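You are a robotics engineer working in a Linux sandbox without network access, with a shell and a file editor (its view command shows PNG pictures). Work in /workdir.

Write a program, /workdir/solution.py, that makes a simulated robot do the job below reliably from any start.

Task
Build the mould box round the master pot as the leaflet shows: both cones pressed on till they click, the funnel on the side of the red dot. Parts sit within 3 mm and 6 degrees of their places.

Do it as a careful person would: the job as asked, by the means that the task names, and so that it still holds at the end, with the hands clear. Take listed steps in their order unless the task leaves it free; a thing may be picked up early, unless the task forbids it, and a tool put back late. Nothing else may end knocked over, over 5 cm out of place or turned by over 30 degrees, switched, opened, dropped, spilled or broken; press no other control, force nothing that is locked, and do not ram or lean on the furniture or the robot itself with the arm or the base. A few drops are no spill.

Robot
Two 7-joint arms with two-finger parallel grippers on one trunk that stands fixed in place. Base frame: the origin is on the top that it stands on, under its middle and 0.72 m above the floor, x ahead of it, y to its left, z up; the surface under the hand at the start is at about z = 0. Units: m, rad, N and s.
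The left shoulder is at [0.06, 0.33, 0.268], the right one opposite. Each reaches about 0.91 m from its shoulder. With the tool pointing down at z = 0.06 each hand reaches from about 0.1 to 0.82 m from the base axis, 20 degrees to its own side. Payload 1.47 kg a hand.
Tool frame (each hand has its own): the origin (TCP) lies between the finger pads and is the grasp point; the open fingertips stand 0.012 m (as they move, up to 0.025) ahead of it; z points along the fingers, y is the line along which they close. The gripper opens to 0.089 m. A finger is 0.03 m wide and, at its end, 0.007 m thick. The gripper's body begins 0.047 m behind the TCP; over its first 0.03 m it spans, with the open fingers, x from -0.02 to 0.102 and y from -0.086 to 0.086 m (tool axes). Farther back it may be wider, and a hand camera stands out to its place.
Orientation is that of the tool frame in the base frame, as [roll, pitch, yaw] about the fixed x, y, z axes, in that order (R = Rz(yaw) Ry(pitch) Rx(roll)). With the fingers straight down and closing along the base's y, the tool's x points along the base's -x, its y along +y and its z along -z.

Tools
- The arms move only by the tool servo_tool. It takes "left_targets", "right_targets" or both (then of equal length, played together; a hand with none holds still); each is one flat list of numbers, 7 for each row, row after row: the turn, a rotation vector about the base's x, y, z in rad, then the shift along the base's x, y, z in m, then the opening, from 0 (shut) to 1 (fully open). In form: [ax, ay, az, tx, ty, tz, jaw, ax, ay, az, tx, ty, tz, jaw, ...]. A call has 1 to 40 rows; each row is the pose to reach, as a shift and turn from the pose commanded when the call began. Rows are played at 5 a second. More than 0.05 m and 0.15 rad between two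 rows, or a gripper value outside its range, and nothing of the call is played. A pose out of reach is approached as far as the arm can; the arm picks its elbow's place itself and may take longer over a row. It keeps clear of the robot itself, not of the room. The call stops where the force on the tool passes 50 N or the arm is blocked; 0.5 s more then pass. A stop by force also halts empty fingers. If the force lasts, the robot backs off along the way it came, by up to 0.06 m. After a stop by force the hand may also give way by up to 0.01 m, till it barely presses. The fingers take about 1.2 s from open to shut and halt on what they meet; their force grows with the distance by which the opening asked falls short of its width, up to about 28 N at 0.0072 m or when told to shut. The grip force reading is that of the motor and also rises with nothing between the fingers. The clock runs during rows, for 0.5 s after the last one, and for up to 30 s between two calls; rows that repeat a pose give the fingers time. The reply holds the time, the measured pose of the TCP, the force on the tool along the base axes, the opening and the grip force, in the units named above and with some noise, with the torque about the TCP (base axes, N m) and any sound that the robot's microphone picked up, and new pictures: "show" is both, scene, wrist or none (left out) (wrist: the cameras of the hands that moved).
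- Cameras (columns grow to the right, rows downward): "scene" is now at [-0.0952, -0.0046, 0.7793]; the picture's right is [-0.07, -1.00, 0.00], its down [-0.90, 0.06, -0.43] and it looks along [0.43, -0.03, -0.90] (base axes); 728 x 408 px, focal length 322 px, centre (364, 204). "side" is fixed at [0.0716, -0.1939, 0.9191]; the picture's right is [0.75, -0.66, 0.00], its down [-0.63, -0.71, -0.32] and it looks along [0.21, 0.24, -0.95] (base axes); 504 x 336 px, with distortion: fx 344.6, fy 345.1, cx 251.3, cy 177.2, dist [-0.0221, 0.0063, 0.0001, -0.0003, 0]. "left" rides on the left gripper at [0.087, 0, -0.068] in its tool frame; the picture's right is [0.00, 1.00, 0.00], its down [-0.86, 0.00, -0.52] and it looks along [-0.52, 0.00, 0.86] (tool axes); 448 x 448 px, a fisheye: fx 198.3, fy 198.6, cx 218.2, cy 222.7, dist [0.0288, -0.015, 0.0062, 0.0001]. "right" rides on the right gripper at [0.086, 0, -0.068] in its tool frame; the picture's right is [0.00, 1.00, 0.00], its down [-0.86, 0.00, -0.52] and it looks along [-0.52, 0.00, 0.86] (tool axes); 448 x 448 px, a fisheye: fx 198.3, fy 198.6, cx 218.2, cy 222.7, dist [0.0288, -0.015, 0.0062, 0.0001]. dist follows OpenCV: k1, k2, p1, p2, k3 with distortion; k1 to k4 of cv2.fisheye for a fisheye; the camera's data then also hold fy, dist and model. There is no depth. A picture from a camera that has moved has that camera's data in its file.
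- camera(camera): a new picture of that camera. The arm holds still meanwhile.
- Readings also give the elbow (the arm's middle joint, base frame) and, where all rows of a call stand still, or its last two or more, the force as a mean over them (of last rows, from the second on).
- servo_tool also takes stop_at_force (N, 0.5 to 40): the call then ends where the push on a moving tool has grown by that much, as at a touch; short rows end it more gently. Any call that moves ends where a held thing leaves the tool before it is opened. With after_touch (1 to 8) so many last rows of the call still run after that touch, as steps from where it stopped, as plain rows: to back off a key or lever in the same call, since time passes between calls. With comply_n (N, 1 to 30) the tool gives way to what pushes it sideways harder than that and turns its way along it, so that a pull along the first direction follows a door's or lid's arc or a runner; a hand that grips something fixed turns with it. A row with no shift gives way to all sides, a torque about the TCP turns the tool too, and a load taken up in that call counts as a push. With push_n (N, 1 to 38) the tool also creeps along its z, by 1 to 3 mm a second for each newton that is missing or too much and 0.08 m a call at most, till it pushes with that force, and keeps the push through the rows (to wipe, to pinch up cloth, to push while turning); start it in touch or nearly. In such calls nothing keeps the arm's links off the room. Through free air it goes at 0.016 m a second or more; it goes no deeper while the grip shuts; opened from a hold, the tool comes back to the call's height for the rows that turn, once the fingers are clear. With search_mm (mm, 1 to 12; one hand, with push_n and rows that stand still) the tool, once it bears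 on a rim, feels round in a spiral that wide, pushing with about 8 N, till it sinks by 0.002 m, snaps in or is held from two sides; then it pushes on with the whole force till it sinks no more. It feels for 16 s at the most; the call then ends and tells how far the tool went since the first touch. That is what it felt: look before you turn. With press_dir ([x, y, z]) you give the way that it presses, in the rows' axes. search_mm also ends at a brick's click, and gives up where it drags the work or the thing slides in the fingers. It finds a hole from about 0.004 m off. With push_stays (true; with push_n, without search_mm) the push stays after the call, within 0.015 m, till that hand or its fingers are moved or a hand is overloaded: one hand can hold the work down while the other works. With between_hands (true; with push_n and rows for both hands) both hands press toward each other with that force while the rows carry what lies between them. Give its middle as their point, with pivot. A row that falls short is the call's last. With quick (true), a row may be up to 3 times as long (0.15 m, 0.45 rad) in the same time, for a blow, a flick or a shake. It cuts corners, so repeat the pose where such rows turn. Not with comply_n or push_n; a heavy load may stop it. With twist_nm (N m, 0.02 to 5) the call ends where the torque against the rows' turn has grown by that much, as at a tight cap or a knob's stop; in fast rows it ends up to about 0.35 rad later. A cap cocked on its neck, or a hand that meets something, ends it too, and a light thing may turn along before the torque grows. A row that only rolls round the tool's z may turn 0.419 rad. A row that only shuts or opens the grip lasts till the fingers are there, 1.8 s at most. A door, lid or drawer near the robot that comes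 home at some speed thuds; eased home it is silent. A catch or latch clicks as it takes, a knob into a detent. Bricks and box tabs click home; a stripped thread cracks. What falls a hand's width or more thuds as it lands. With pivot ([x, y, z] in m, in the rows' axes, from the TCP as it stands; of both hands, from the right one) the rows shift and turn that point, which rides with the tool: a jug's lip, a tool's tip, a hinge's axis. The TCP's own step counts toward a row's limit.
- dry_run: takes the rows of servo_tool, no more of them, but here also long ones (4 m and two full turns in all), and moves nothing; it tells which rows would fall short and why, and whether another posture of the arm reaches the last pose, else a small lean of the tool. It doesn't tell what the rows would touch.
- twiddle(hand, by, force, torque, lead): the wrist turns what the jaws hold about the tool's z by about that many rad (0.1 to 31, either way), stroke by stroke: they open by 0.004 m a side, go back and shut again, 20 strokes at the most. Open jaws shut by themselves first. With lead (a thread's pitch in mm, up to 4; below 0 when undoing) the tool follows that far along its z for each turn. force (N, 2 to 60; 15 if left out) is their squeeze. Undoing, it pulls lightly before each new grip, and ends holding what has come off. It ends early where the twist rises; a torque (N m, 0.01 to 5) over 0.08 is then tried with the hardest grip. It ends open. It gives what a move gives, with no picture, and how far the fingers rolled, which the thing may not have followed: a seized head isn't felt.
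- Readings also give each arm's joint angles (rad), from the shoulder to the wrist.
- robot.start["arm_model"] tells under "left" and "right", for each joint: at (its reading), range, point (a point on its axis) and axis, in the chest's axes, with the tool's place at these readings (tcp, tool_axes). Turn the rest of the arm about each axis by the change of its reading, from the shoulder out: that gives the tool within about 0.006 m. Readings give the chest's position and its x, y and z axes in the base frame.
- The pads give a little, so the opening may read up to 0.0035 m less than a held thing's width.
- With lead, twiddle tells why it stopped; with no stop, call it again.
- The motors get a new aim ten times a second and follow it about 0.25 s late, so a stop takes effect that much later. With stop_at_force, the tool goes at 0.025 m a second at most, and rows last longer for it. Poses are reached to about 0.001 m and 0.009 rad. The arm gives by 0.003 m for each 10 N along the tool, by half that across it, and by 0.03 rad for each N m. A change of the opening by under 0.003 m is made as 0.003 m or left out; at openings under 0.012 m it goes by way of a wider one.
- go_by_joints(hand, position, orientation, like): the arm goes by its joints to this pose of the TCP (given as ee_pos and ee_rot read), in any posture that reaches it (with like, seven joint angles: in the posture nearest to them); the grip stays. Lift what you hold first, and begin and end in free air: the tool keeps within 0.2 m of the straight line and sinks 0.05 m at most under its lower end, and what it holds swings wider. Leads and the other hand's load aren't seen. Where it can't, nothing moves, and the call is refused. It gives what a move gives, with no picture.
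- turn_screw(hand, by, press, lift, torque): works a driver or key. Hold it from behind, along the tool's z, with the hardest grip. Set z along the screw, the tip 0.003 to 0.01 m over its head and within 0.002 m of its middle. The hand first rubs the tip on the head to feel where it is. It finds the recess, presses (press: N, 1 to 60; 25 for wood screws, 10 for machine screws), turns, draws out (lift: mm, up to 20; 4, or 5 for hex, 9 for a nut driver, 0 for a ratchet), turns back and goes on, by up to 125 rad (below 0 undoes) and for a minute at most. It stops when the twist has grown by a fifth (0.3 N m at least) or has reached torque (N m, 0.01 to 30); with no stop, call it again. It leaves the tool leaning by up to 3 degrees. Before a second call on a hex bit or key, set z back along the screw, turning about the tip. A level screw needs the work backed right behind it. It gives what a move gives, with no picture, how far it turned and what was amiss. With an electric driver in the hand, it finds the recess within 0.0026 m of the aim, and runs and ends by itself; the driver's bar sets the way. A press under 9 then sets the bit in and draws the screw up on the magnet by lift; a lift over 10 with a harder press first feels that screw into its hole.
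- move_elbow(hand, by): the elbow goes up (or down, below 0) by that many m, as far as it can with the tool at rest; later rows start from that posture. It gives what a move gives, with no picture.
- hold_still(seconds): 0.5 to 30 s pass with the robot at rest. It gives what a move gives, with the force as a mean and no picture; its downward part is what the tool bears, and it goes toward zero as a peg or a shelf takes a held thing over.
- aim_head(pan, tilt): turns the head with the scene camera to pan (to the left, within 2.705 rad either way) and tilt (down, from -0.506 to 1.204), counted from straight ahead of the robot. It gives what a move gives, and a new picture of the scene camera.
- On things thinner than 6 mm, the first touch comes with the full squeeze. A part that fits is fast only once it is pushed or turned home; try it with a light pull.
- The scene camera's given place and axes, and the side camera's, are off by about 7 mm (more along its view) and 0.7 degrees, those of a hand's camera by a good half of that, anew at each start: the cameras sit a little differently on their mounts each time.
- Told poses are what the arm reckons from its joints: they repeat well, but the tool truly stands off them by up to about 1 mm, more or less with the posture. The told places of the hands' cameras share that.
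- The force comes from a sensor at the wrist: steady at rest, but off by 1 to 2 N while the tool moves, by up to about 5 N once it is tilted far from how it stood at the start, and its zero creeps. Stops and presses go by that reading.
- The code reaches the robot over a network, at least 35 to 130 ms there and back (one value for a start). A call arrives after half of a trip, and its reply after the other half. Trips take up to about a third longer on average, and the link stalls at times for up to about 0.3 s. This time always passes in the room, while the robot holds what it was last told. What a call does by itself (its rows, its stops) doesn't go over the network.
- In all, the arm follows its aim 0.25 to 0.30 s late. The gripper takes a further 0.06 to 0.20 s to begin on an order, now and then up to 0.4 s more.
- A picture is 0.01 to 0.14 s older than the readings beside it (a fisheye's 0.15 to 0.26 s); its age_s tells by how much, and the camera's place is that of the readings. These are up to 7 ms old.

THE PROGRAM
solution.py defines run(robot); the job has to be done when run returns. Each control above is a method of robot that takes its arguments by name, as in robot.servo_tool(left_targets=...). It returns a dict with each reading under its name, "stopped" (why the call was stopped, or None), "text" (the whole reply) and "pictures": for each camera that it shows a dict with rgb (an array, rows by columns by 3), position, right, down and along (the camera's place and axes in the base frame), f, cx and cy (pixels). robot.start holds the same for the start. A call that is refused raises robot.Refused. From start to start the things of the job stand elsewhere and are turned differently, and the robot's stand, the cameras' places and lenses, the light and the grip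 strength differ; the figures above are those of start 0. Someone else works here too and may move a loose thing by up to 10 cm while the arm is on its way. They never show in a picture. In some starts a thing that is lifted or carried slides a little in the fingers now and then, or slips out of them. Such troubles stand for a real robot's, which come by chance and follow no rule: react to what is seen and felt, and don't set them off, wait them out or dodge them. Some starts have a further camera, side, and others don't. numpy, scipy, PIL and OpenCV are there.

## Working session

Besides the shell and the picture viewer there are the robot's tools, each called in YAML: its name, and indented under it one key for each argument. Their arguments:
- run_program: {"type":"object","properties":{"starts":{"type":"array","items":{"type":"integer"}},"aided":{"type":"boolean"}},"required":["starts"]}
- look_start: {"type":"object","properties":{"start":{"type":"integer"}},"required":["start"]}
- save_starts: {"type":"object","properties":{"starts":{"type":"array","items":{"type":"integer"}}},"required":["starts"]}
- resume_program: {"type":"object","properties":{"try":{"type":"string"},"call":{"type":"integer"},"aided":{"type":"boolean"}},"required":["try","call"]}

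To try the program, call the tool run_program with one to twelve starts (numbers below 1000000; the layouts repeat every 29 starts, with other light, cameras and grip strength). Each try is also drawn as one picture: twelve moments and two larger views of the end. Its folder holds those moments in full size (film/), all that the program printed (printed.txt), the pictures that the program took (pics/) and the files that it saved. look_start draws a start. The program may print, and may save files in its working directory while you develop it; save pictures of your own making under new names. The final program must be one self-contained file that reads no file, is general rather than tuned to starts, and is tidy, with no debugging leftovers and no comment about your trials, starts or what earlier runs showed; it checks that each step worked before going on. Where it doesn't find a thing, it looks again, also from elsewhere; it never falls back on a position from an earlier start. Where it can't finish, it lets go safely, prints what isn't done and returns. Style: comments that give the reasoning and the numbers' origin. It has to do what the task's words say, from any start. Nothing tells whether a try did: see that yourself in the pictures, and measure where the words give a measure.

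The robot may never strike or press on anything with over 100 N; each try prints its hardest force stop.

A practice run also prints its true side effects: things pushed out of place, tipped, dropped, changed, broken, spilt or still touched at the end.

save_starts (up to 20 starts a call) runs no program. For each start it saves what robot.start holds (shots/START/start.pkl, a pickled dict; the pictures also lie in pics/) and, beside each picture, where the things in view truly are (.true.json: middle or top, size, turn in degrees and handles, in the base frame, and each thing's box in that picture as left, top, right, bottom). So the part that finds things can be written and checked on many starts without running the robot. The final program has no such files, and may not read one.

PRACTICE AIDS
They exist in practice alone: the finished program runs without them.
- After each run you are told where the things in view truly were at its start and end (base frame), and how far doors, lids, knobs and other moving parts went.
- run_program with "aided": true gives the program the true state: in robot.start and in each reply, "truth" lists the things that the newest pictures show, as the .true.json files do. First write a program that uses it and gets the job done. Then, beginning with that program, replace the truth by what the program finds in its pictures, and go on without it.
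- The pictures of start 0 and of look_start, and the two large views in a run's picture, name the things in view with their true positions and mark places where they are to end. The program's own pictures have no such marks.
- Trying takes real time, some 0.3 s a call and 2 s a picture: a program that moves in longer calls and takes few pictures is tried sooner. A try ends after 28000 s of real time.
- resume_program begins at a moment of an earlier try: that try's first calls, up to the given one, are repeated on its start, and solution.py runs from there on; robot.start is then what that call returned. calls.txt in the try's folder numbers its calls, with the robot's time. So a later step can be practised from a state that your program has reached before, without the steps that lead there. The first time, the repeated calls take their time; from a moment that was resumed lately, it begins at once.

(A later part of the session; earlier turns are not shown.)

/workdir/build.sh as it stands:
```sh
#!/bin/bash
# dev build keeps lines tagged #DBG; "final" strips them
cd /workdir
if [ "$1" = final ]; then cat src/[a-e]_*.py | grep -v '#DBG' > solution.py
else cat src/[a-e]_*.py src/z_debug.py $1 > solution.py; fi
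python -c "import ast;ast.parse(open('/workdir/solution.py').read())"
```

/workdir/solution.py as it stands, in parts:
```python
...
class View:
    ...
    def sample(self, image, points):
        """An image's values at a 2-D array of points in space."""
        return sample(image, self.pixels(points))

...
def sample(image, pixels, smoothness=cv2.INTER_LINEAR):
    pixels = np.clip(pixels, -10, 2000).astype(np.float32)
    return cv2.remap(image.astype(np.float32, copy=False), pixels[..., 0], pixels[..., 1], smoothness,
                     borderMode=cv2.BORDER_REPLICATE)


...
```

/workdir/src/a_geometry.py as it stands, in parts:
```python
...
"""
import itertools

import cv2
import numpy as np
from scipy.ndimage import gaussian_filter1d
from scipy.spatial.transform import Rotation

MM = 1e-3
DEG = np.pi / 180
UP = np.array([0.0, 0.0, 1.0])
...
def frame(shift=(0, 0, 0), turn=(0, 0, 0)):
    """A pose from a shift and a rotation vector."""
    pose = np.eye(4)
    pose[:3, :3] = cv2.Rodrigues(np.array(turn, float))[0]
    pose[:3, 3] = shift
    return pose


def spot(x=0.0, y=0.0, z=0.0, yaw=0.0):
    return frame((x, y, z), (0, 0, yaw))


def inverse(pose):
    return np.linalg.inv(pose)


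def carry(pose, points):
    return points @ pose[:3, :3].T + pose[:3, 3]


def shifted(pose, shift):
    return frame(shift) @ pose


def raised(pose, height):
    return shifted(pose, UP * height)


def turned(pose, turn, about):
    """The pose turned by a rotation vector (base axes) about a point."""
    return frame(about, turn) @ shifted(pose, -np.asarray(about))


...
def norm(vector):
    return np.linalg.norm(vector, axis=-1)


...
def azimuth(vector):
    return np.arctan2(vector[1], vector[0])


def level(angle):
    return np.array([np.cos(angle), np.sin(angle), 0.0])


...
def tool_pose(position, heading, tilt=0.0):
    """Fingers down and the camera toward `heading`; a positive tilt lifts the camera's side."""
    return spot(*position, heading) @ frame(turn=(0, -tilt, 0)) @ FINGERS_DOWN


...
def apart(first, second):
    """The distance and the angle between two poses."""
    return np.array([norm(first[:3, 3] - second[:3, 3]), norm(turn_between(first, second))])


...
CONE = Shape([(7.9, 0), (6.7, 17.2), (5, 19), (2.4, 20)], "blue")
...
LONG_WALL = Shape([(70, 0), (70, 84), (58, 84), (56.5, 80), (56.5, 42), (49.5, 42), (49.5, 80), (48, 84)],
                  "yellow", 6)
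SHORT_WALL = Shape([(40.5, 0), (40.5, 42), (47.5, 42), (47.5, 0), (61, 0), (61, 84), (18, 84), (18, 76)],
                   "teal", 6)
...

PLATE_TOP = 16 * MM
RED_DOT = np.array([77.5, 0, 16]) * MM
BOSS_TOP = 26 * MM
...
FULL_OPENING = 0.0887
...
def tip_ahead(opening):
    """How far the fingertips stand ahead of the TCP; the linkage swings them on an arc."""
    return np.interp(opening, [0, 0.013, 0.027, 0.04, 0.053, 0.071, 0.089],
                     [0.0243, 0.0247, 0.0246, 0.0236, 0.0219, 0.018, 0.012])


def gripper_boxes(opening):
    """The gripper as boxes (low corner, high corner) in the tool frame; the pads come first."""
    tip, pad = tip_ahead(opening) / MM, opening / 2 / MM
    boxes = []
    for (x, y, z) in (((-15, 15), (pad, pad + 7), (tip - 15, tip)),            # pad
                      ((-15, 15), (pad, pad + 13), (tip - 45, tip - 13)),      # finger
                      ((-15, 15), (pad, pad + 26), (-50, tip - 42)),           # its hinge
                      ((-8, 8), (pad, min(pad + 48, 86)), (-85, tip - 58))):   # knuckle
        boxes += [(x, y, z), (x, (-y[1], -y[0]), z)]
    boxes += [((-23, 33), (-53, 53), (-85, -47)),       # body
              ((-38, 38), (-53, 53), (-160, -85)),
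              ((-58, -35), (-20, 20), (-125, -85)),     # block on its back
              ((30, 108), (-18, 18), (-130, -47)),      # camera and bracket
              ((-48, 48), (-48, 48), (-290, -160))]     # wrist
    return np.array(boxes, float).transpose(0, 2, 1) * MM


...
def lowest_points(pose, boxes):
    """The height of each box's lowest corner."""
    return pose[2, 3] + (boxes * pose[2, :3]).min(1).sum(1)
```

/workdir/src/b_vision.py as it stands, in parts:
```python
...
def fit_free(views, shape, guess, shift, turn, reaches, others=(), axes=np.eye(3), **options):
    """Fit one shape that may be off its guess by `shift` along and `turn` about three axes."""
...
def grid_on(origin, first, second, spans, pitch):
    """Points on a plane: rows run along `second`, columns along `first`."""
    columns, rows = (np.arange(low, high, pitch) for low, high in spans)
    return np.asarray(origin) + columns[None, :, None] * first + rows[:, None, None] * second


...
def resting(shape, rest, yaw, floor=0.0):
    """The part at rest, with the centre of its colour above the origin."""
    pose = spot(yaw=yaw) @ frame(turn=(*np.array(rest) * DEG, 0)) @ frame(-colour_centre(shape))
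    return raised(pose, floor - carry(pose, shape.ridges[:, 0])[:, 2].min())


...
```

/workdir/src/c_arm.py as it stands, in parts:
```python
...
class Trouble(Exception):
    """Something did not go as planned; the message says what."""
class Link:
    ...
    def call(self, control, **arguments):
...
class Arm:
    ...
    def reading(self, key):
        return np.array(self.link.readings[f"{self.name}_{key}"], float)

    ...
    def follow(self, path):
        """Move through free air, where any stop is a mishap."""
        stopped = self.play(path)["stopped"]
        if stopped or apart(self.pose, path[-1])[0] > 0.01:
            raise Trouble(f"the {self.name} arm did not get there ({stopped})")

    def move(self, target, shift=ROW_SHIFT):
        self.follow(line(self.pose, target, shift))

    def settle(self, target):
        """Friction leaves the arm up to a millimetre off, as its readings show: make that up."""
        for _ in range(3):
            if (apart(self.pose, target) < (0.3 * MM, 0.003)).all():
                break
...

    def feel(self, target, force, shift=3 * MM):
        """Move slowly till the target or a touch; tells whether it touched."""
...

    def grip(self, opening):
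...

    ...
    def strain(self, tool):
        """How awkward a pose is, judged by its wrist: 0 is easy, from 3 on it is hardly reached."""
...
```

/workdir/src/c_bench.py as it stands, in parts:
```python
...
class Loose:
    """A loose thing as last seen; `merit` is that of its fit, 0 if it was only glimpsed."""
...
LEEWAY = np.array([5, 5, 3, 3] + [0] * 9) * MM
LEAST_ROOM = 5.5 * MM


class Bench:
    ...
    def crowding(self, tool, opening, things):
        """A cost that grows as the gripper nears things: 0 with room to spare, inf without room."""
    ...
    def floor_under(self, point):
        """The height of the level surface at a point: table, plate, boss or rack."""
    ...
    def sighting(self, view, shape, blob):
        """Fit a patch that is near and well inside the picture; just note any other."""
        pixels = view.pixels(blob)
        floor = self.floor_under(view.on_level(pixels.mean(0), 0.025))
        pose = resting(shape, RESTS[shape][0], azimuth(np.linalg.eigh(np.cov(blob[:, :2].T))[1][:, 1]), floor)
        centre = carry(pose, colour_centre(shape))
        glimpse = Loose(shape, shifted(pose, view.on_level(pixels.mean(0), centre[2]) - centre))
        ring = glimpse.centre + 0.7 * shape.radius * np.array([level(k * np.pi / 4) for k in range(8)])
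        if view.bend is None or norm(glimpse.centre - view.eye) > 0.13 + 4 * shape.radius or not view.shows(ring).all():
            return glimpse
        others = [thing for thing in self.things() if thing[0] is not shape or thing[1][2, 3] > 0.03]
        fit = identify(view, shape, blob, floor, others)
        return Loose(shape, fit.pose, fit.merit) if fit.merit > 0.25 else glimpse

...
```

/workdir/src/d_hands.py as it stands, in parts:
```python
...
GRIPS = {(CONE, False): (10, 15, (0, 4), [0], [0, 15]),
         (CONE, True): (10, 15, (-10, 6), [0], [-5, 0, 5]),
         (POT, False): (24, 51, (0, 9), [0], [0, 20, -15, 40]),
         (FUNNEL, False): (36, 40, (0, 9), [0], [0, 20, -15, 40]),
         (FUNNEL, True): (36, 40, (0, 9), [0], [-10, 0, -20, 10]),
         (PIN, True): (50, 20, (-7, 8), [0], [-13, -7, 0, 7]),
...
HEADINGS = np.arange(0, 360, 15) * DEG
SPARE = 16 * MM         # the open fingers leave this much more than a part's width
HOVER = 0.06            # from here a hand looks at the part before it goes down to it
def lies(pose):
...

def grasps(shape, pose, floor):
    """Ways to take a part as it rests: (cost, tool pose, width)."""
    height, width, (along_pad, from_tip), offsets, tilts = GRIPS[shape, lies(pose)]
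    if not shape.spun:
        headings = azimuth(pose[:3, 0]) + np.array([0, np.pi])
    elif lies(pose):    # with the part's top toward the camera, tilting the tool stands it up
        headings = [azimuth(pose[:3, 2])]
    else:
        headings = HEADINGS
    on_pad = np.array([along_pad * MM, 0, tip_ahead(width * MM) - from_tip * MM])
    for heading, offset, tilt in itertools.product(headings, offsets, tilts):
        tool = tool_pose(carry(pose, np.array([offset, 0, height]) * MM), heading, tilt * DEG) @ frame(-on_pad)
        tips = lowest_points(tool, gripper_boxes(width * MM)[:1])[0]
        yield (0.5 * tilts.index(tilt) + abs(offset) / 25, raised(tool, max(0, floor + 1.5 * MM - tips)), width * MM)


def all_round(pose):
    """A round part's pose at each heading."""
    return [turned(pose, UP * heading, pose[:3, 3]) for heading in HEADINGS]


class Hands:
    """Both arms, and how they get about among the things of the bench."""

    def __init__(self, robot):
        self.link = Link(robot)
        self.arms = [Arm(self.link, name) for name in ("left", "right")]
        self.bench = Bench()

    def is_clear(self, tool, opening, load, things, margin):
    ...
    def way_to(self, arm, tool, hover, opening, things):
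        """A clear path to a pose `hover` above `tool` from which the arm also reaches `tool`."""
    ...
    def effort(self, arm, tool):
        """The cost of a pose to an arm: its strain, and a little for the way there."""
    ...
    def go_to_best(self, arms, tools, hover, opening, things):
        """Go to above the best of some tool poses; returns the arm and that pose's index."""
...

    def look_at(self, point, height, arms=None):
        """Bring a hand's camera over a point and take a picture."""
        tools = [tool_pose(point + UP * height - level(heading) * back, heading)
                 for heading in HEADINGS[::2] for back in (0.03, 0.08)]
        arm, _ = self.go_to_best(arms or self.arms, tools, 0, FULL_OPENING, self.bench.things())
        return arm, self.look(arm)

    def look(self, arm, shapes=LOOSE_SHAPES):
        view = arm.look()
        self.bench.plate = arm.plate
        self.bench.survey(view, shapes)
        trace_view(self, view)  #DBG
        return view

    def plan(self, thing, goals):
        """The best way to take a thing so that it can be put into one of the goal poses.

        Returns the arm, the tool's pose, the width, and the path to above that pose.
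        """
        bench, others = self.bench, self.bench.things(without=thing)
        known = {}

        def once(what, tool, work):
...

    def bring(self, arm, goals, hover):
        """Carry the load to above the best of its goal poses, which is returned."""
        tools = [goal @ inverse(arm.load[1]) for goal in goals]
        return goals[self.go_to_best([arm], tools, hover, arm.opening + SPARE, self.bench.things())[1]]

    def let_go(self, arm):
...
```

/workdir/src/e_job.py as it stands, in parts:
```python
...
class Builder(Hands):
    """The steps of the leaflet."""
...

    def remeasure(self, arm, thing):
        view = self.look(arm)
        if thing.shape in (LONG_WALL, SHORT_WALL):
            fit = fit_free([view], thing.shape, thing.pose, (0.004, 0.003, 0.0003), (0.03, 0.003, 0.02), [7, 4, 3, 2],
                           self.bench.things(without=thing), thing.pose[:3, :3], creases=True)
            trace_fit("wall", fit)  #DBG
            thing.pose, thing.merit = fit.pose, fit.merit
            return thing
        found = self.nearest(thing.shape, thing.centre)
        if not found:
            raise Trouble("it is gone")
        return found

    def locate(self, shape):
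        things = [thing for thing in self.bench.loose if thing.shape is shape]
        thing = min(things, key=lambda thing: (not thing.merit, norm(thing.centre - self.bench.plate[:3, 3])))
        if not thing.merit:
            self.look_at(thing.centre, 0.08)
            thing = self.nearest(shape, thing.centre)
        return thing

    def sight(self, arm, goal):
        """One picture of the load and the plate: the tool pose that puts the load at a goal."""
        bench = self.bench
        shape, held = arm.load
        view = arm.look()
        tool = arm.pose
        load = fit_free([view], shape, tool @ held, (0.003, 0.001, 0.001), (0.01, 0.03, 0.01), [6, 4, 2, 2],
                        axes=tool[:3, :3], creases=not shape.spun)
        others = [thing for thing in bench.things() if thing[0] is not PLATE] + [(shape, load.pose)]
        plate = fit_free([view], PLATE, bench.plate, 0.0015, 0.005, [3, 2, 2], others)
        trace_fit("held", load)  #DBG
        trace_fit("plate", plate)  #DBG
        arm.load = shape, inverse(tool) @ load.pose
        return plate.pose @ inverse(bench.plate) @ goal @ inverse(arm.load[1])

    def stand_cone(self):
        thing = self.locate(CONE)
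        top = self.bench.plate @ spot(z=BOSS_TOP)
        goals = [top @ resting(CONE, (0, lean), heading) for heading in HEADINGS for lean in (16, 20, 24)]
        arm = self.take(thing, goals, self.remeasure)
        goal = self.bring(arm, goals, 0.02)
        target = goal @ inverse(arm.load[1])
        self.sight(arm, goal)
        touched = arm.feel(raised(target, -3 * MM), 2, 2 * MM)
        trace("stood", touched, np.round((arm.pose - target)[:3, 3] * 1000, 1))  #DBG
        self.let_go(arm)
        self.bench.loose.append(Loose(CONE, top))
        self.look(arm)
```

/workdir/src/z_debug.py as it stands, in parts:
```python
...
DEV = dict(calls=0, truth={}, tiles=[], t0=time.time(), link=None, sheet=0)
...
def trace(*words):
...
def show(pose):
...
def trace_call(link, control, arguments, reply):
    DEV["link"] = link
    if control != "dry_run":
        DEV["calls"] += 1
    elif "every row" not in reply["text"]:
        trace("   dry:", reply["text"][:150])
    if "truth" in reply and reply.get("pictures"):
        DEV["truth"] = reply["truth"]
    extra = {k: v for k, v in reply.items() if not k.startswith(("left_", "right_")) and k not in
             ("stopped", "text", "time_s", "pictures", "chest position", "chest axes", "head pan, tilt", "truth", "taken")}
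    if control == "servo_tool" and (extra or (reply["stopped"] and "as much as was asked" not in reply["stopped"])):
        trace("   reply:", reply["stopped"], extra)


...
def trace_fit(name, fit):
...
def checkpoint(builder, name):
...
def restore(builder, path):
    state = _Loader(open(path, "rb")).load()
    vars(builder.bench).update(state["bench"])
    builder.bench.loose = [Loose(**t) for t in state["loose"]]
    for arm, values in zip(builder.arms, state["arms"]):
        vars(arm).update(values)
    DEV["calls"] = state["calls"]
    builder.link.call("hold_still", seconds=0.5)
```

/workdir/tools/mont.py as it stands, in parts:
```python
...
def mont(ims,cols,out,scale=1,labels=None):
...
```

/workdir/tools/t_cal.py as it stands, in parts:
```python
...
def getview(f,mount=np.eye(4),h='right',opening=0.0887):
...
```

View /workdir/view/a.png

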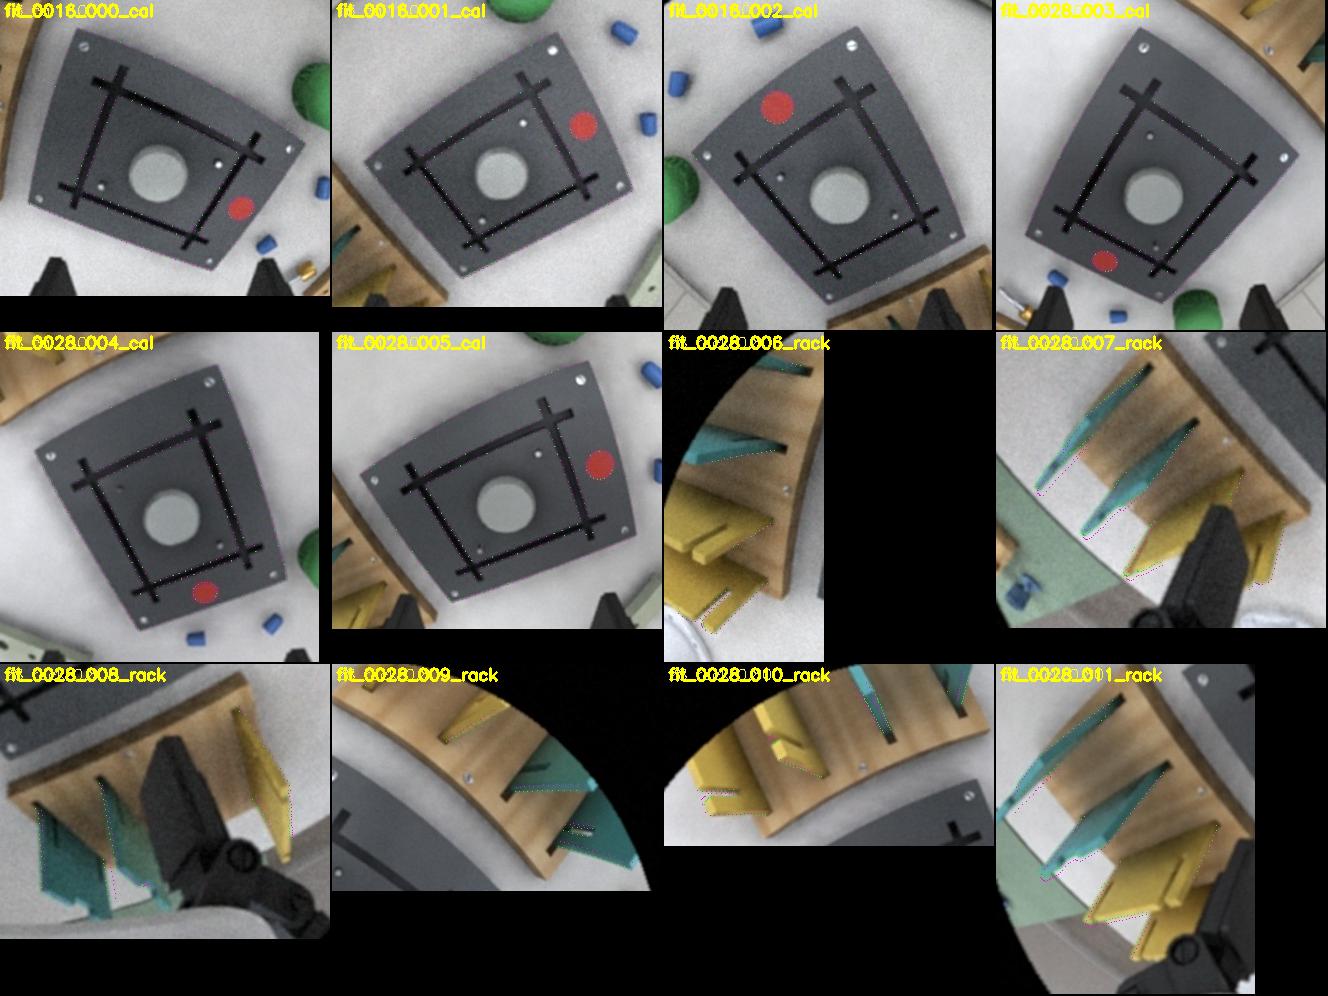

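```bash
cd /workdir && python - <<'EOF'
s=open('src/d_hands.py').read()
a=s.index("def grasps(");b=s.index("def all_round")
s=s[:a]+'''Grasp = namedtuple("Grasp", "cost tool width opening")


def grasps(shape, pose, floor, anyhow):
    """Ways to take a part as it rests; `anyhow` adds those that only serve to move it aside."""
    height, width, (along_pad, from_tip), offsets, tilts = GRIPS[shape, lies(pose)]
    pads, rolls = [along_pad], [0]
    if not shape.spun:
        headings = azimuth(pose[:3, 0]) + np.array([0, np.pi])
    elif not lies(pose):
        headings = HEADINGS
    elif anyhow:
        headings = azimuth(pose[:3, 2]) + np.array([0, 180, 20, -20, 160, 200]) * DEG
    else:       # with the part's top toward the camera, tilting the tool stands it up
        headings = [azimuth(pose[:3, 2])]
    if anyhow:
        pads, tilts, rolls = [0, 10, -10], [0, 25], [0, 15, -15]
    for heading, offset, pad, tilt, roll in itertools.product(headings, offsets, pads, tilts, rolls):
        tool = tool_pose(carry(pose, np.array([offset, 0, height]) * MM), heading, tilt * DEG)
        tool = tool @ frame(turn=(roll * DEG, 0, 0)) @ frame((-pad * MM, 0, from_tip * MM - tip_ahead(width * MM)))
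        cost = 0.5 * tilts.index(tilt) + abs(offset) / 25 + abs(pad - pads[0]) / 20 + abs(roll) / 8
        if shape.spun and lies(pose):
            cost += 6 * abs(np.sin(heading - azimuth(pose[:3, 2])))
        for spare, extra in ((SPARE, 0), (SPARE / 2, 1.5)):
            tips = min(lowest_points(tool, gripper_boxes(gap)[:2]).min() for gap in (width * MM, width * MM + spare))
            yield Grasp(cost + extra, raised(tool, max(0, floor + 1.5 * MM - tips)), width * MM, width * MM + spare)


'''+s[b:]
a=s.index("    def plan(self");b=s.index("    def bring(")
s=s[:a]+'''    def room_for(self, grasp, thing):
        """The crowding of a grasp, with the fingers open and shut."""
        bench = self.bench
        cost = bench.crowding(grasp.tool, grasp.opening, bench.things())
        if cost < np.inf and bench.crowding(grasp.tool, grasp.width, bench.things(without=thing)) == np.inf:
            return np.inf
        return cost

    def plan(self, thing, goals, anyhow):
        """The best way to take a thing so that it can be put into one of the goal poses.

        Returns the arm, the grasp and the path to above it, or None.
        """
        bench, others = self.bench, self.bench.things(without=thing)
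        known = {}

        def once(what, tool, work):
            key = what, np.round(tool, 3).tobytes()
            if key not in known:
                known[key] = work()
            return known[key]

        picks = [(grasp.cost + room + self.effort(arm, grasp.tool), arm, grasp)
                 for grasp in grasps(thing.shape, thing.pose, bench.floor_under(thing.centre), anyhow)
                 for room in [self.room_for(grasp, thing)] if room < np.inf for arm in self.arms]
        options = []
        for cost, arm, grasp in sorted(picks, key=lambda pick: pick[0])[:60]:
            for goal in goals:
                place = goal @ inverse(thing.pose) @ grasp.tool
                room = once("room", place, lambda: bench.crowding(place, grasp.width + SPARE, others))
                if room < np.inf:
                    total = cost + room + arm.strain(place) + 0.1 * apart(grasp.tool, place)[1]
                    options.append((total, arm, grasp, place))
        asked = len(known)
        for total, arm, grasp, place in sorted(options, key=lambda option: option[0]):
            if len(known) > asked + 30:     # each question to the robot takes time
                break
            path = once(arm, grasp.tool, lambda: self.way_to(arm, grasp.tool, HOVER, grasp.opening, bench.things()))
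            if path and once(arm, place, lambda: self.way_to(arm, place, HOVER, grasp.width, others)):
                trace(f"plan {arm.name} cost {total:.1f} pick {show(grasp.tool)} open {grasp.opening * 1000:.0f} place {show(place)} asked {len(known) - asked}")  #DBG
                return arm, grasp, path
        trace(f"no plan: {len(picks)} picks, {len(options)} options")  #DBG
        return None

    def find_again(self, arm, thing):
        """Look from where the hand is; returns the thing as it is now."""
        view = self.look(arm)
        if thing.shape in WALLS and not lies(thing.pose):
            fit = fit_free([view], thing.shape, thing.pose, (0.004, 0.003, 0.0003), (0.03, 0.003, 0.02), [7, 4, 3, 2],
                           self.bench.things(without=thing), thing.pose[:3, :3], creases=True)
            trace_fit("wall", fit)  #DBG
            thing.pose, thing.merit = fit.pose, fit.merit
            return thing
        found = min((other for other in self.bench.loose if other.shape is thing.shape),
                    key=lambda other: norm(other.centre - thing.centre), default=None)
        if not found:
            raise Trouble("it is no longer where it was")
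        return found

    def examine(self, thing):
        """Make sure of a thing that was only glimpsed, by a close look."""
        for height in (0.08, 0.11):
            if not thing.merit:
                thing = self.find_again(self.go_over(thing.centre, height), thing)
        return thing

    def take(self, thing, goals, anyhow=False):
        """Pick a thing up in a way that suits one of `goals(thing)`; returns the arm."""
        for _ in range(4):
            thing = self.examine(thing)
            plan = self.plan(thing, goals(thing), anyhow)
            if not plan:
                raise Blocked(thing)
            arm, grasp, path = plan
            arm.jaw = min(1, grasp.opening / FULL_OPENING)
            arm.follow(path)
            before = thing.pose
            thing = self.find_again(arm, thing)
            ways = grasps(thing.shape, thing.pose, self.bench.floor_under(thing.centre), anyhow)
            way = min((way for way in ways if way.opening == grasp.opening),
                      key=lambda way: apart(way.tool, grasp.tool) @ (20, 1), default=None)
            if (way and thing.merit and (apart(way.tool, grasp.tool) < (0.01, 0.2)).all()
                    and thing.pose[:3, 2] @ before[:3, 2] > 0.9 and self.room_for(way, thing) < np.inf):
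                self.pick_up(arm, thing, way)
                return arm
        raise Trouble("it keeps turning up elsewhere")

    def pick_up(self, arm, thing, grasp):
        above = raised(grasp.tool, 3 * MM)
        arm.move(raised(grasp.tool, HOVER))
        if arm.feel(above, 4, 5 * MM):
            raise Trouble("the fingers touched something on the way down")
        arm.settle(above)
        arm.feel(grasp.tool, 3)
        arm.grip(0)
        trace(f"gripped {arm.opening * 1000:.1f} of {grasp.width * 1000:.0f}; off {np.round((arm.pose - grasp.tool)[:3, 3] * 1000, 1)} F {arm.reading('force')}")  #DBG
        if not grasp.width - 4.5 * MM < arm.opening < grasp.width + 2.5 * MM:
            arm.grip(grasp.opening)
            raise Trouble("the fingers did not close on it")
        held = inverse(arm.pose) @ thing.pose
        held[1, 3] -= carry(held, thing.shape.middle)[1]      # the fingers centre what they take
        arm.load = thing.shape, held
        self.bench.loose.remove(thing)
        arm.move(raised(arm.pose, 0.03), 0.015)

    def free_spots(self, thing):
        """Poses on the table for a thing as it rests, where there is the most room round it."""
        bench = self.bench
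        points = np.vstack([carry(pose, shape.skin[::3]) for shape, pose in bench.things(without=thing)])
        room = cKDTree(points[:, :2])
        spots = grid_on(bench.plate[:3, 3], level(0), level(np.pi / 2), ((-0.2, 0.1), (-0.36, 0.1)), 0.02)
        spots = spots.reshape(-1, 3)
        spots = spots[(spots[:, 0] > 0.12) & (norm(spots - thing.centre) > 0.02)]
        merit = np.minimum(room.query(spots[:, :2])[0], thing.shape.radius + 0.06) - 0.05 * norm(spots - thing.centre)
        target = spots[merit.argmax()]
        pose = shifted(thing.pose, target - thing.centre * (1, 1, 0) - UP * bench.floor_under(thing.centre))
        return [turned(pose, UP * heading, target) for heading in HEADINGS]

    def move_aside(self, thing, goals):
        """Put a thing that can't be taken properly where, and turned so, that it can."""
        def spots(thing):
            poses = self.free_spots(thing)
            self.bench.loose.remove(thing)
            costs = [min((grasp.cost + self.room_for(grasp, None) + min(arm.strain(grasp.tool) for arm in self.arms)
                          for grasp in grasps(thing.shape, pose, 0, False)), default=np.inf) for pose in poses]
            self.bench.loose.append(thing)
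            chosen[:] = [pose for pose, cost in zip(poses, costs) if cost < min(costs) + 1]
            return chosen

        chosen = []
        arm = self.take(thing, spots, anyhow=True)
        return self.put_down(arm, self.bring(arm, chosen, 0.02))

    def put_down(self, arm, goal):
        """Lower the load till it stands, and let go; returns it as a loose thing."""
        shape, held = arm.load
        touched = arm.feel(raised(goal @ inverse(held), -2 * MM), 2, 2 * MM)
        trace("put down", touched, np.round((arm.pose @ held - goal)[:3, 3] * 1000, 1))  #DBG
        self.let_go(arm)
        thing = Loose(shape, goal)
        self.bench.loose.append(thing)
        return self.find_again(arm, thing)

    def fetch(self, thing, goals):
        """Take a thing, moving it aside first where it has to be; returns the arm."""
        try:
            return self.take(thing, goals)
        except Blocked as blocked:
            return self.take(self.move_aside(blocked.thing, goals), goals)

'''+s[b:]
a=s.index("    def look_at(");b=s.index("    def look(self")
s=s[:a]+'''    def go_over(self, point, height, arms=None):
        """Bring a hand's camera over a point; returns the arm."""
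        tools = [tool_pose(point + UP * height - level(heading) * back, heading)
                 for heading in HEADINGS[::2] for back in (0.03, 0.08)]
        return self.go_to_best(arms or self.arms, tools, 0, FULL_OPENING, self.bench.things())[0]

'''+s[b:]
s=s.replace('''class Hands:''','''class Blocked(Trouble):
    def __init__(self, thing):
        super().__init__("no way to take it was found")
        self.thing = thing


class Hands:''')
open('src/d_hands.py','w').write(s)
s=open('src/a_geometry.py').read()
s=s.replace("import itertools\n","import itertools\nfrom collections import namedtuple\n").replace("from scipy.spatial.transform","from scipy.spatial import cKDTree\nfrom scipy.spatial.transform")
s=s.replace('''PLATE_TOP = 16 * MM
''','''WALLS = (LONG_WALL, SHORT_WALL)

PLATE_TOP = 16 * MM
''')
open('src/a_geometry.py','w').write(s)
s=open('src/e_job.py').read()
a=s.index("    def remeasure(");b=s.index("    def sight(")
s=s[:a]+'''    def locate(self, shape):
        things = [thing for thing in self.bench.loose if thing.shape is shape]
        return min(things, key=lambda thing: (not thing.merit, norm(thing.centre - self.bench.plate[:3, 3])))

'''+s[b:]
a=s.index("    def stand_cone(")
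s=s[:a]+'''    def stand_cone(self, thing):
        def goals(_):
            top = self.bench.plate @ spot(z=BOSS_TOP)
            return [top @ resting(CONE, (0, lean), heading) for heading in HEADINGS for lean in (16, 20, 24)]

        arm = self.fetch(thing, goals)
        goal = self.bring(arm, goals(None), 0.02)
        self.sight(arm, goal)
        return self.put_down(arm, goal)
'''
open('src/e_job.py','w').write(s)
s=open('src/z_debug.py').read()
s=s.replace('''    if control == "servo_tool" and (extra''','''    extra = {k: v for k, v in extra.items() if "allow a turn" not in k}
    if control == "servo_tool" and (extra''')
s+='''

def guarded(function):
    import traceback
    def run(robot):
        try:
            function(robot)
        except Exception:
            traceback.print_exc(file=__import__("sys").stdout)
    return run
'''
open('src/z_debug.py','w').write(s)
EOF
cat > exp/e1.py <<'EOF'
@guarded
def run(robot):
    b = Builder(robot)
    restore(b, "/workdir/runs/008_start0/state_prepared.pkl")
    c = b.stand_cone(b.locate(CONE))
    checkpoint(b, "stood")
EOF
./build.sh exp/e1.py && python -c "import solution"; sed -n 26,32p runs/008_start0/calls.txt
```

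```text
26 52.7 s servo_tool
27 55.5 s servo_tool
28 56.3 s servo_tool
29 56.4 s camera
30 56.5 s dry_run
31 59.7 s servo_tool
32 60.5 s servo_tool
```

```bash
cd /workdir && python - <<'EOF'
s=open('src/z_debug.py').read()
s=s.replace('''    if control != "dry_run":
        DEV["calls"] += 1
    elif "every row" not in reply["text"]:''','''    DEV["calls"] += 1
    if control == "dry_run" and "every row" not in reply["text"]:''')
s=s.replace('''    DEV["calls"] = state["calls"]
    builder.link.call("hold_still", seconds=0.5)''','''    DEV["calls"], DEV["link"] = state["calls"], builder.link''')
open('src/z_debug.py','w').write(s)
EOF
./build.sh exp/e1.py; sed -n 33,40p runs/008_start0/calls.txt
```

```text
33 60.6 s camera
34 60.7 s dry_run
35 64.9 s servo_tool
36 65.7 s servo_tool
37 65.8 s camera
38 68.2 s dry_run
39 70.6 s servo_tool
40 71.4 s servo_tool
```

resume_program:
  try: "008_start0"
  call: 37
  aided: true

```text
start 0: the program ran to its end; ended at 104 s after 27 calls; force stops 0; side effects: none; picture: runs/009_start0/film.png
truly, at the start (base frame, m): master pot middle [0.454, -0.089, 0.024], turned 87.0 degrees; long wall middle [0.257, 0.215, 0.046], turned -90.0 degrees; short wall middle [0.367, 0.215, 0.046], turned -90.0 degrees; long wall middle [0.312, 0.215, 0.046], turned -90.0 degrees; short wall middle [0.422, 0.215, 0.046], turned -90.0 degrees; pouring bridge middle [0.138, -0.078, 0.012], turned 133.0 degrees; weight pin middle [0.281, -0.202, 0.01], turned 63.0 degrees; small funnel middle [0.253, -0.311, 0.021], turned -108.0 degrees; register cone middle [0.308, -0.133, 0.007], turned 166.0 degrees; register cone middle [0.39, -0.146, 0.007], turned 33.0 degrees; mould box leaflet middle [0.635, -0.001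, 0.128], turned -91.0 degrees
truly, at the end (base frame, m): master pot middle [0.454, -0.089, 0.024], turned 87.0 degrees; long wall middle [0.257, 0.215, 0.046], turned -90.0 degrees; short wall middle [0.367, 0.215, 0.046], turned -90.0 degrees; long wall middle [0.312, 0.215, 0.046], turned -90.0 degrees; short wall middle [0.422, 0.215, 0.046], turned -90.0 degrees; pouring bridge middle [0.138, -0.078, 0.012], turned 133.0 degrees; weight pin middle [0.281, -0.202, 0.01], turned 63.0 degrees; small funnel middle [0.253, -0.311, 0.021], turned -108.0 degrees; register cone middle [0.368, -0.109, 0.007], turned -67.0 degrees; register cone middle [0.39, -0.146, 0.007], turned 33.0 degrees; mould box leaflet middle [0.635, -0.001, 0.128], turned -91.0 degrees; sliding pin middle [0.327, -0.515, 0.016], turned -83.0 degrees; votive lid middle [0.34, 0.82, 0.015], turned -70.0 degrees; sliding pin middle [0.267, -0.515, 0.016], turned -91.0 degrees; votive mould middle [0.417, -0.54, 0.025], turned 90.0 degrees; votive candle middle [0.34, 0.92, 0.027], turned 90.0 degrees
 asked 2
[38 80s] map HOLDER[-94 266] l0 y-176 m0.00 | BRIDGE[139 -92] l180 y134 m0.44 e[  1 -14   0] | POT[456 -91] l0 y21 m0.84 e[ 2 -2  0] | HOLDER[-197   60] l0 y-147 m0.00 | CONE[ 391 -148] l95 y33 m0.66 e[ 1 -2  0] | FUNNEL[ 255 -315] l0 y10 m0.94 e[ 2 -4  0] | CONE[ 371 -127] l95 y175 m0.00 | PIN[ 280 -207] l90 y-19 m0.42 e[-1 -5  0] | HOLDER[ 313 -272] l0 y0 m0.66
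[42 84s] map HOLDER[-94 266] l0 y-176 m0.00 | BRIDGE[139 -92] l180 y134 m0.44 e[  1 -14   0] | POT[456 -91] l0 y21 m0.84 e[ 2 -2  0] | HOLDER[-197   60] l0 y-147 m0.00 | FUNNEL[ 255 -315] l0 y10 m0.94 e[ 2 -4  0] | CONE[ 373 -124] l95 y-161 m0.67 e[ 1 -2  0] | CONE[ 390 -149] l95 y32 m0.59 e[ 0 -3  0] | PIN[ 282 -204] l90 y-27 m0.53 e[ 1 -2  0] | HOLDER[ 313 -272] l0 y0 m0.57
[42 84s] no plan: 0 picks, 0 options
[44 84s] plan right cost 6.7 pick [ 359 -134   34] h26 t26 open 31 place [ 435 -239   34] h71 t26 asked 2
[47 92s] map HOLDER[-94 266] l0 y-176 m0.00 | BRIDGE[139 -92] l180 y134 m0.44 e[  1 -14   0] | HOLDER[-197   60] l0 y-147 m0.00 | FUNNEL[ 255 -315] l0 y10 m0.94 e[ 2 -4  0] | CONE[ 390 -149] l95 y32 m0.59 e[ 0 -3  0] | PIN[ 282 -204] l90 y-27 m0.53 e[ 1 -2  0] | HOLDER[ 313 -272] l0 y0 m0.57 | CONE[ 373 -124] l95 y-161 m0.67 e[ 1 -2  0] | POT[455 -91] l0 y4 m0.85 e[ 1 -2  0] | HOLDER[-89 198] l0 y83 m0.00
[54 102s] gripped 0.0 of 15; off [ 0.2 -0.2  0.1] F [-1.4 -1.4  5.4]
Traceback (most recent call last):
  File "solution.py", line 1276, in fetch
    return self.take(thing, goals)
           ~~~~~~~~~^^^^^^^^^^^^^^
  File "solution.py", line 1202, in take
    raise Blocked(thing)
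<run_path>.Blocked: no way to take it was found

During handling of the above exception, another exception occurred:

Traceback (most recent call last):
  File "solution.py", line 1491, in run
    function(robot)
    ~~~~~~~~^^^^^^^
  File "solution.py", line 1499, in run
    c = b.stand_cone(b.locate(CONE))
  File "solution.py", line 1373, in stand_cone
    arm = self.fetch(thing, goals)
  File "solution.py", line 1278, in fetch
    return self.take(self.move_aside(blocked.thing, goals), goals)
                     ~~~~~~~~~~~~~~~^^^^^^^^^^^^^^^^^^^^^^
  File "solution.py", line 1260, in move_aside
    arm = self.take(thing, spots, anyhow=True)
  File "solution.py", line 1213, in take
    self.pick_up(arm, thing, way)
    ~~~~~~~~~~~~^^^^^^^^^^^^^^^^^
  File "solution.py", line 1228, in pick_up
    raise Trouble("the fingers did not close on it")
<run_path>.Trouble: the fingers did not close on it
```

```bash
cd /workdir && ls runs/009_start0/pics runs/009_start0/film; python tools/mont.py view/a.png 3 1 $(ls runs/009_start0/pics/*right.png | tail -n 3); cat runs/009_start0/calls.txt | tail -20
```

```text
runs/009_start0/film:
00_0s.png
01_7s.png
02_28s.png
03_33s.png
04_45s.png
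05_53s.png
06_65s.png
07_71s.png
08_83s.png
09_91s.png
10_101s.png
11_104s.png

runs/009_start0/pics:
047_right.json
047_right.png
051_right.json
051_right.png
059_right.json
059_right.png
064_right.json
064_right.png
070_right.json
070_right.png
45 79.3 s servo_tool
46 80.1 s servo_tool
47 80.2 s camera
48 81.1 s dry_run
49 83.2 s servo_tool
50 84.0 s servo_tool
51 84.0 s camera
52 85.9 s dry_run
53 86.0 s dry_run
54 91.2 s servo_tool
55 92.0 s servo_tool
56 92.1 s camera
57 93.2 s servo_tool
58 96.2 s servo_tool
59 97.0 s servo_tool
60 97.9 s servo_tool
61 98.7 s servo_tool
62 99.7 s servo_tool
63 101.5 s servo_tool
64 103.5 s servo_tool
```

View /workdir/view/a.png

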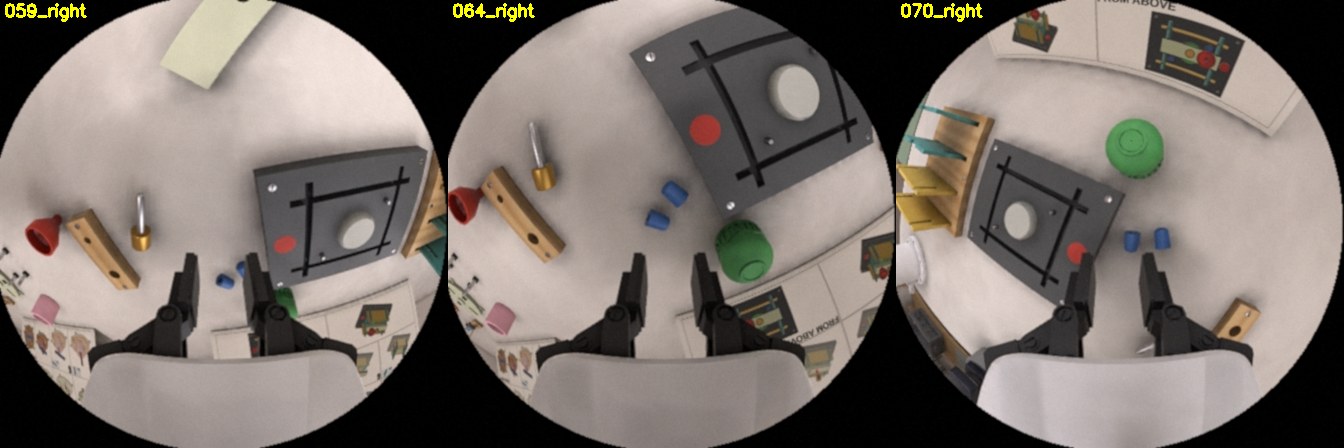

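View /workdir/runs/009_start0/film.png

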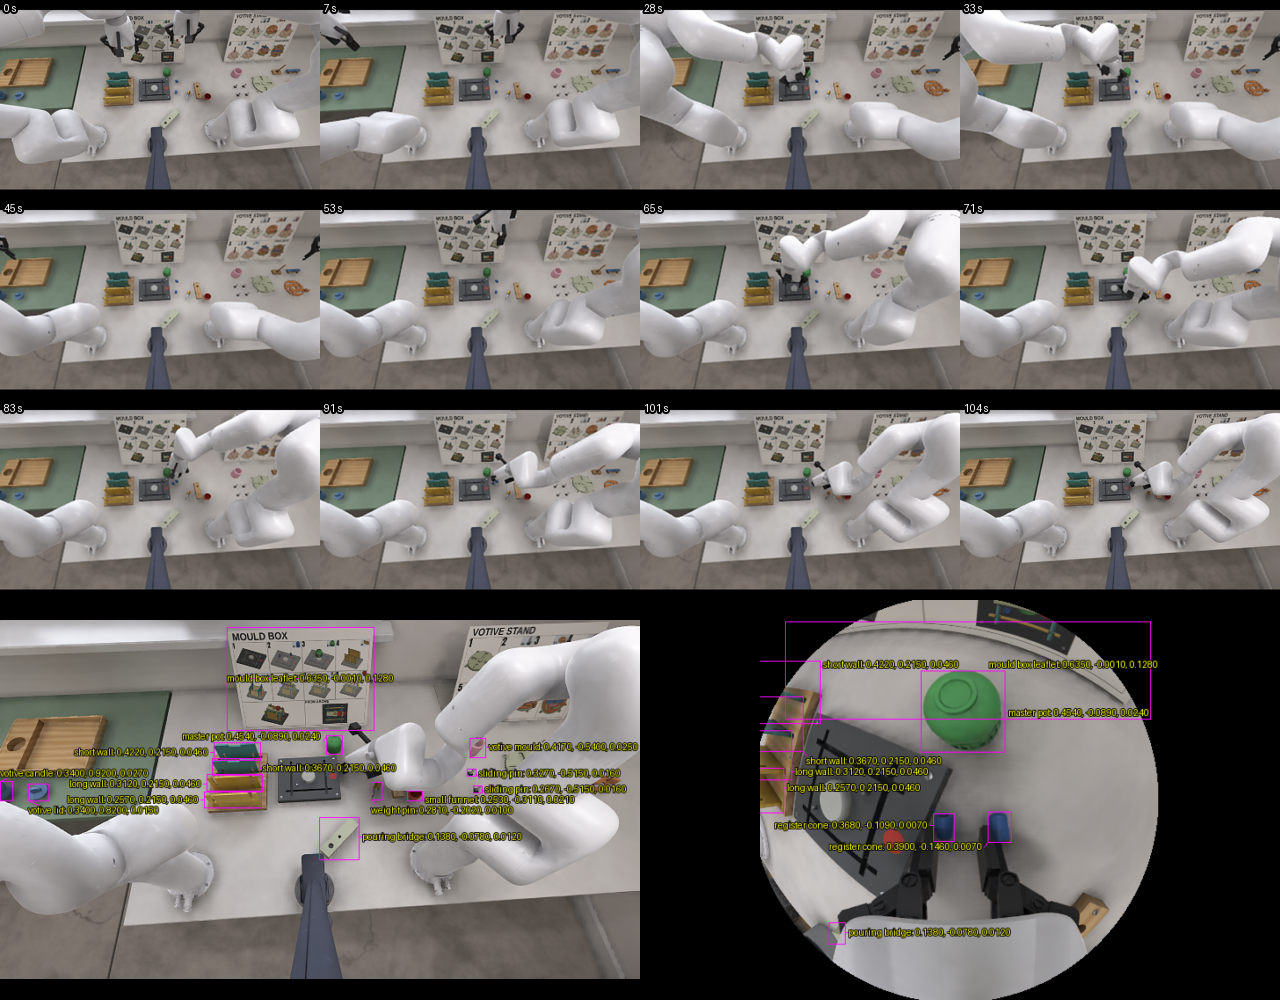

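```bash
cd /workdir && cat > tools/t_finger.py <<'EOF'
import sys,glob;sys.path[:0]=['/workdir','/workdir/tools']
from solution import *
from t_cal import getview
from mont import mont
mount=frame(np.array([-2.0,-5.1,-9.2])*MM,np.array([-9.2,2.6,6.6])*MM)
ims=[]
for k,j in ((12,.3),(14,.6),(16,1)):
    v=getview(glob.glob(f'runs/006_start0/shot_{k:03d}_jaw.pkl')[0],mount)
    G=grid_on((0.015,0,0),np.array([0,1.,0]),np.array([0,0,-1.]),((-0.08,0.08),(-0.035,0.055)),0.0002)
    im=np.clip(np.dstack([v.sample(v.rgb[...,c],carry(v.tool,G)) for c in (2,1,0)])**.6*10,0,255).astype(np.uint8)
    for y in range(-80,80,10):
        for z in range(-30,55,10): cv2.circle(im,(int((y+80)*5),int((z+35)*5)),2 if y==0 or z==0 else 1,(0,255,255),-1)
    for lo,hi in gripper_boxes(j*.0887)[:6]:
        cv2.rectangle(im,(int((lo[1]+.08)*5000),int((-lo[2]+.035)*5000)),(int((hi[1]+.08)*5000),int((-hi[2]+.035)*5000)),(255,0,255),1)
    ims.append(im)
mont(ims,2,'view/a.png')
EOF
python tools/t_finger.py
```

```text
(no output)
```

View /workdir/view/a.png

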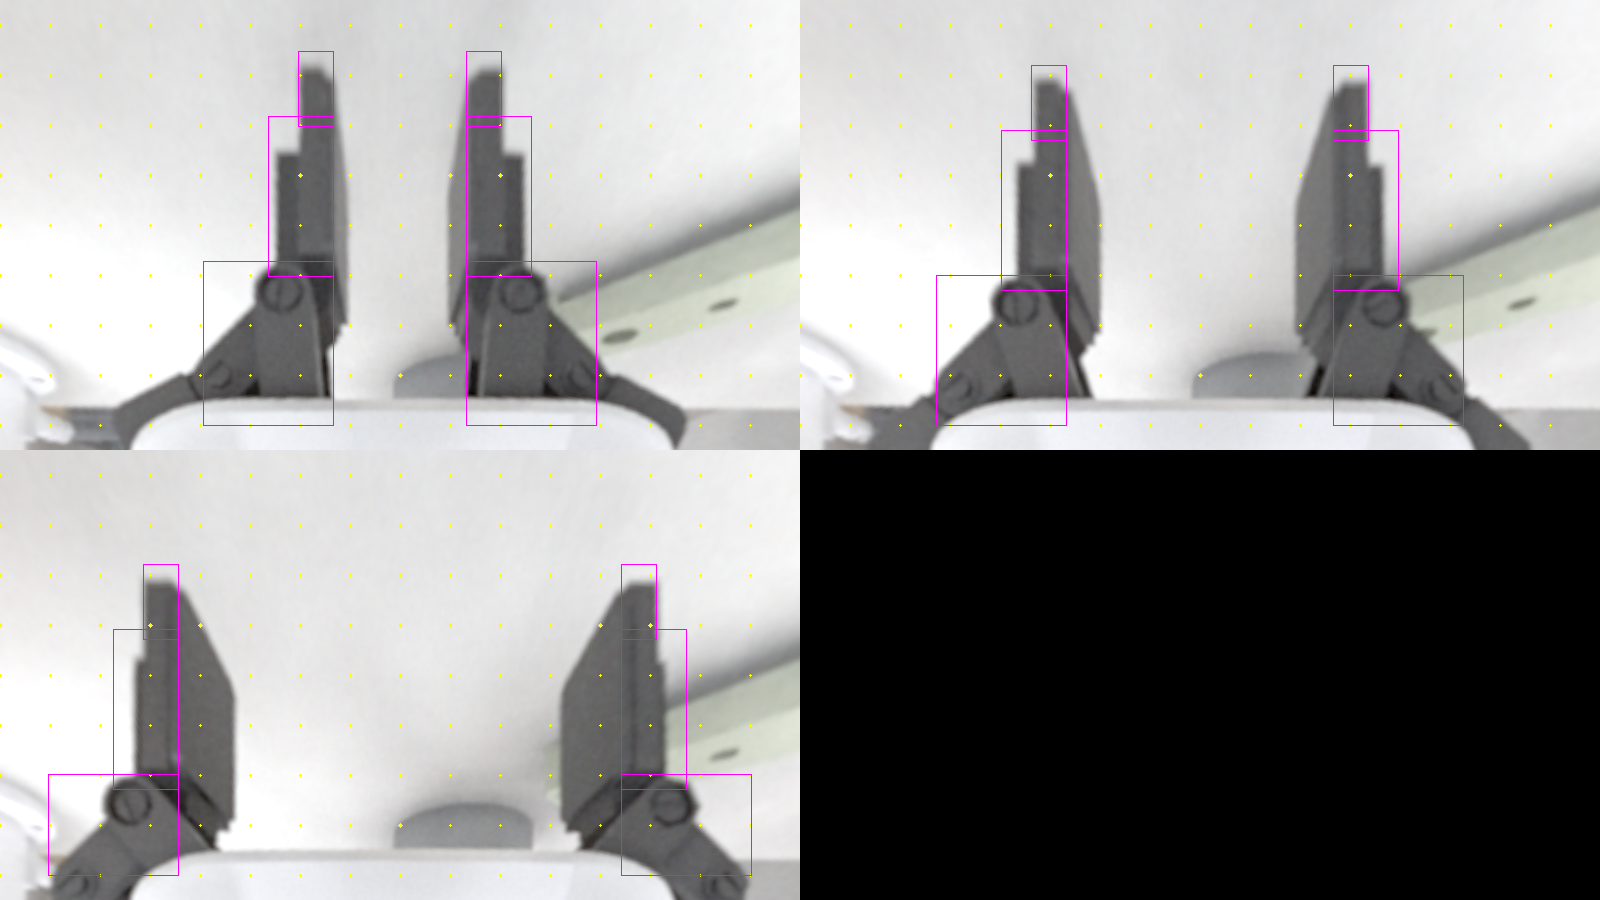

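```bash
cd /workdir && python - <<'EOF'
s=open('src/a_geometry.py').read()
s=s.replace('''(pad, pad + 7), (tip - 15, tip)),            # pad''','''(pad, pad + 7), (tip - 20, tip)),            # pad''')
s=s.replace('''(pad, pad + 13), (tip - 45, tip - 13)),      # finger''','''(pad, pad + 12), (tip - 45, tip - 19)),      # finger''')
open('src/a_geometry.py','w').write(s)
s=open('src/d_hands.py').read()
s=s.replace("[0, 25], [0, 15, -15]","[0, 25], [0, 8, -8]")
s=s.replace('''        tool = tool_pose(carry(pose, np.array([offset, 0, height]) * MM), heading, tilt * DEG)
''','''        point = carry(pose, np.array([offset, 0, height]) * MM)
        tool = tool_pose(point, heading, tilt * DEG)
''')
s=s.replace('''            yield Grasp(cost + extra, raised(tool, max(0, floor + 1.5 * MM - tips)), width * MM, width * MM + spare)
''','''            lift = max(0, floor + 1.5 * MM - tips)
            if lift < (from_tip - 3) * MM:      # any higher, and the pads would miss a round part's middle
                yield Grasp(cost + extra, raised(tool, lift), width * MM, width * MM + spare)
''')
s=s.replace('''        if thing.shape in WALLS and not lies(thing.pose):
            fit = fit_free([view], thing.shape, thing.pose, (0.004, 0.003, 0.0003), (0.03, 0.003, 0.02), [7, 4, 3, 2],
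                           self.bench.things(without=thing), thing.pose[:3, :3], creases=True)
            trace_fit("wall", fit)  #DBG
            thing.pose, thing.merit = fit.pose, fit.merit
            return thing
        found = min((other for other in self.bench.loose if other.shape is thing.shape),
                    key=lambda other: norm(other.centre - thing.centre), default=None)
        if not found:
            raise Trouble("it is no longer where it was")
        return found
''','''        found = min((other for other in self.bench.loose if other.shape is thing.shape),
                    key=lambda other: norm(other.centre - thing.centre), default=None)
        if not found:
            raise Trouble("it is no longer where it was")
        others = self.bench.things(without=found)
        if found.shape in WALLS and not lies(found.pose):       # in the rack, where it may lean a little
            fit = fit_free([view], found.shape, found.pose, (0.004, 0.003, 0.0003), (0.03, 0.003, 0.02), [7, 4, 3, 2],
                           others, found.pose[:3, :3], creases=True)
        elif found.merit:       # its fit may date from an earlier picture
            fit = fit_free([view], found.shape, found.pose, (0.003, 0.003, 0), (0, 0, 0.1), [4, 3, 2], others)
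        else:
            return found
        trace_fit("found", fit)  #DBG
        found.pose, found.merit = fit.pose, fit.merit * (fit.merit > LEAST_MERIT and fit.count > 15)
        return found
''')
open('src/d_hands.py','w').write(s)
s=open('src/c_bench.py').read()
s=s.replace("fit.merit > 0.25","fit.merit > LEAST_MERIT").replace("LEAST_ROOM = 5.5 * MM\n","LEAST_ROOM = 5.5 * MM\nLEAST_MERIT = 0.28      # right fits have 0.4 to 0.9, fits to something else about 0.2\n")
open('src/c_bench.py','w').write(s)
EOF
cat > exp/e1.py <<'EOF'
@guarded
def run(robot):
    b = Builder(robot)
    restore(b, "/workdir/runs/008_start0/state_prepared.pkl")
    arm = b.arms[1]
    arm.jaw = 0.015 / FULL_OPENING
    for tilt in (0, -5, -15, 10, 25, 45):
        tool = tool_pose((0.42, -0.3, 0.05), 0, tilt * DEG)
        tool = raised(tool, 0.006 - lowest_points(tool, gripper_boxes(0.015)).min())
        b.go_to_best([arm], [tool], 0.01, 0.015, [])
        arm.settle(tool)
        touched = arm.feel(raised(tool, -0.015), 2, 1 * MM)
        trace("tilt", tilt, touched, lowest_points(arm.pose, gripper_boxes(arm.opening)).min() * 1000, arm.reading("force"), arm.opening)
        arm.move(raised(arm.pose, 0.02))
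    c = b.stand_cone(b.locate(CONE))
    checkpoint(b, "stood")
EOF
./build.sh exp/e1.py
```

```text
(no output)
```

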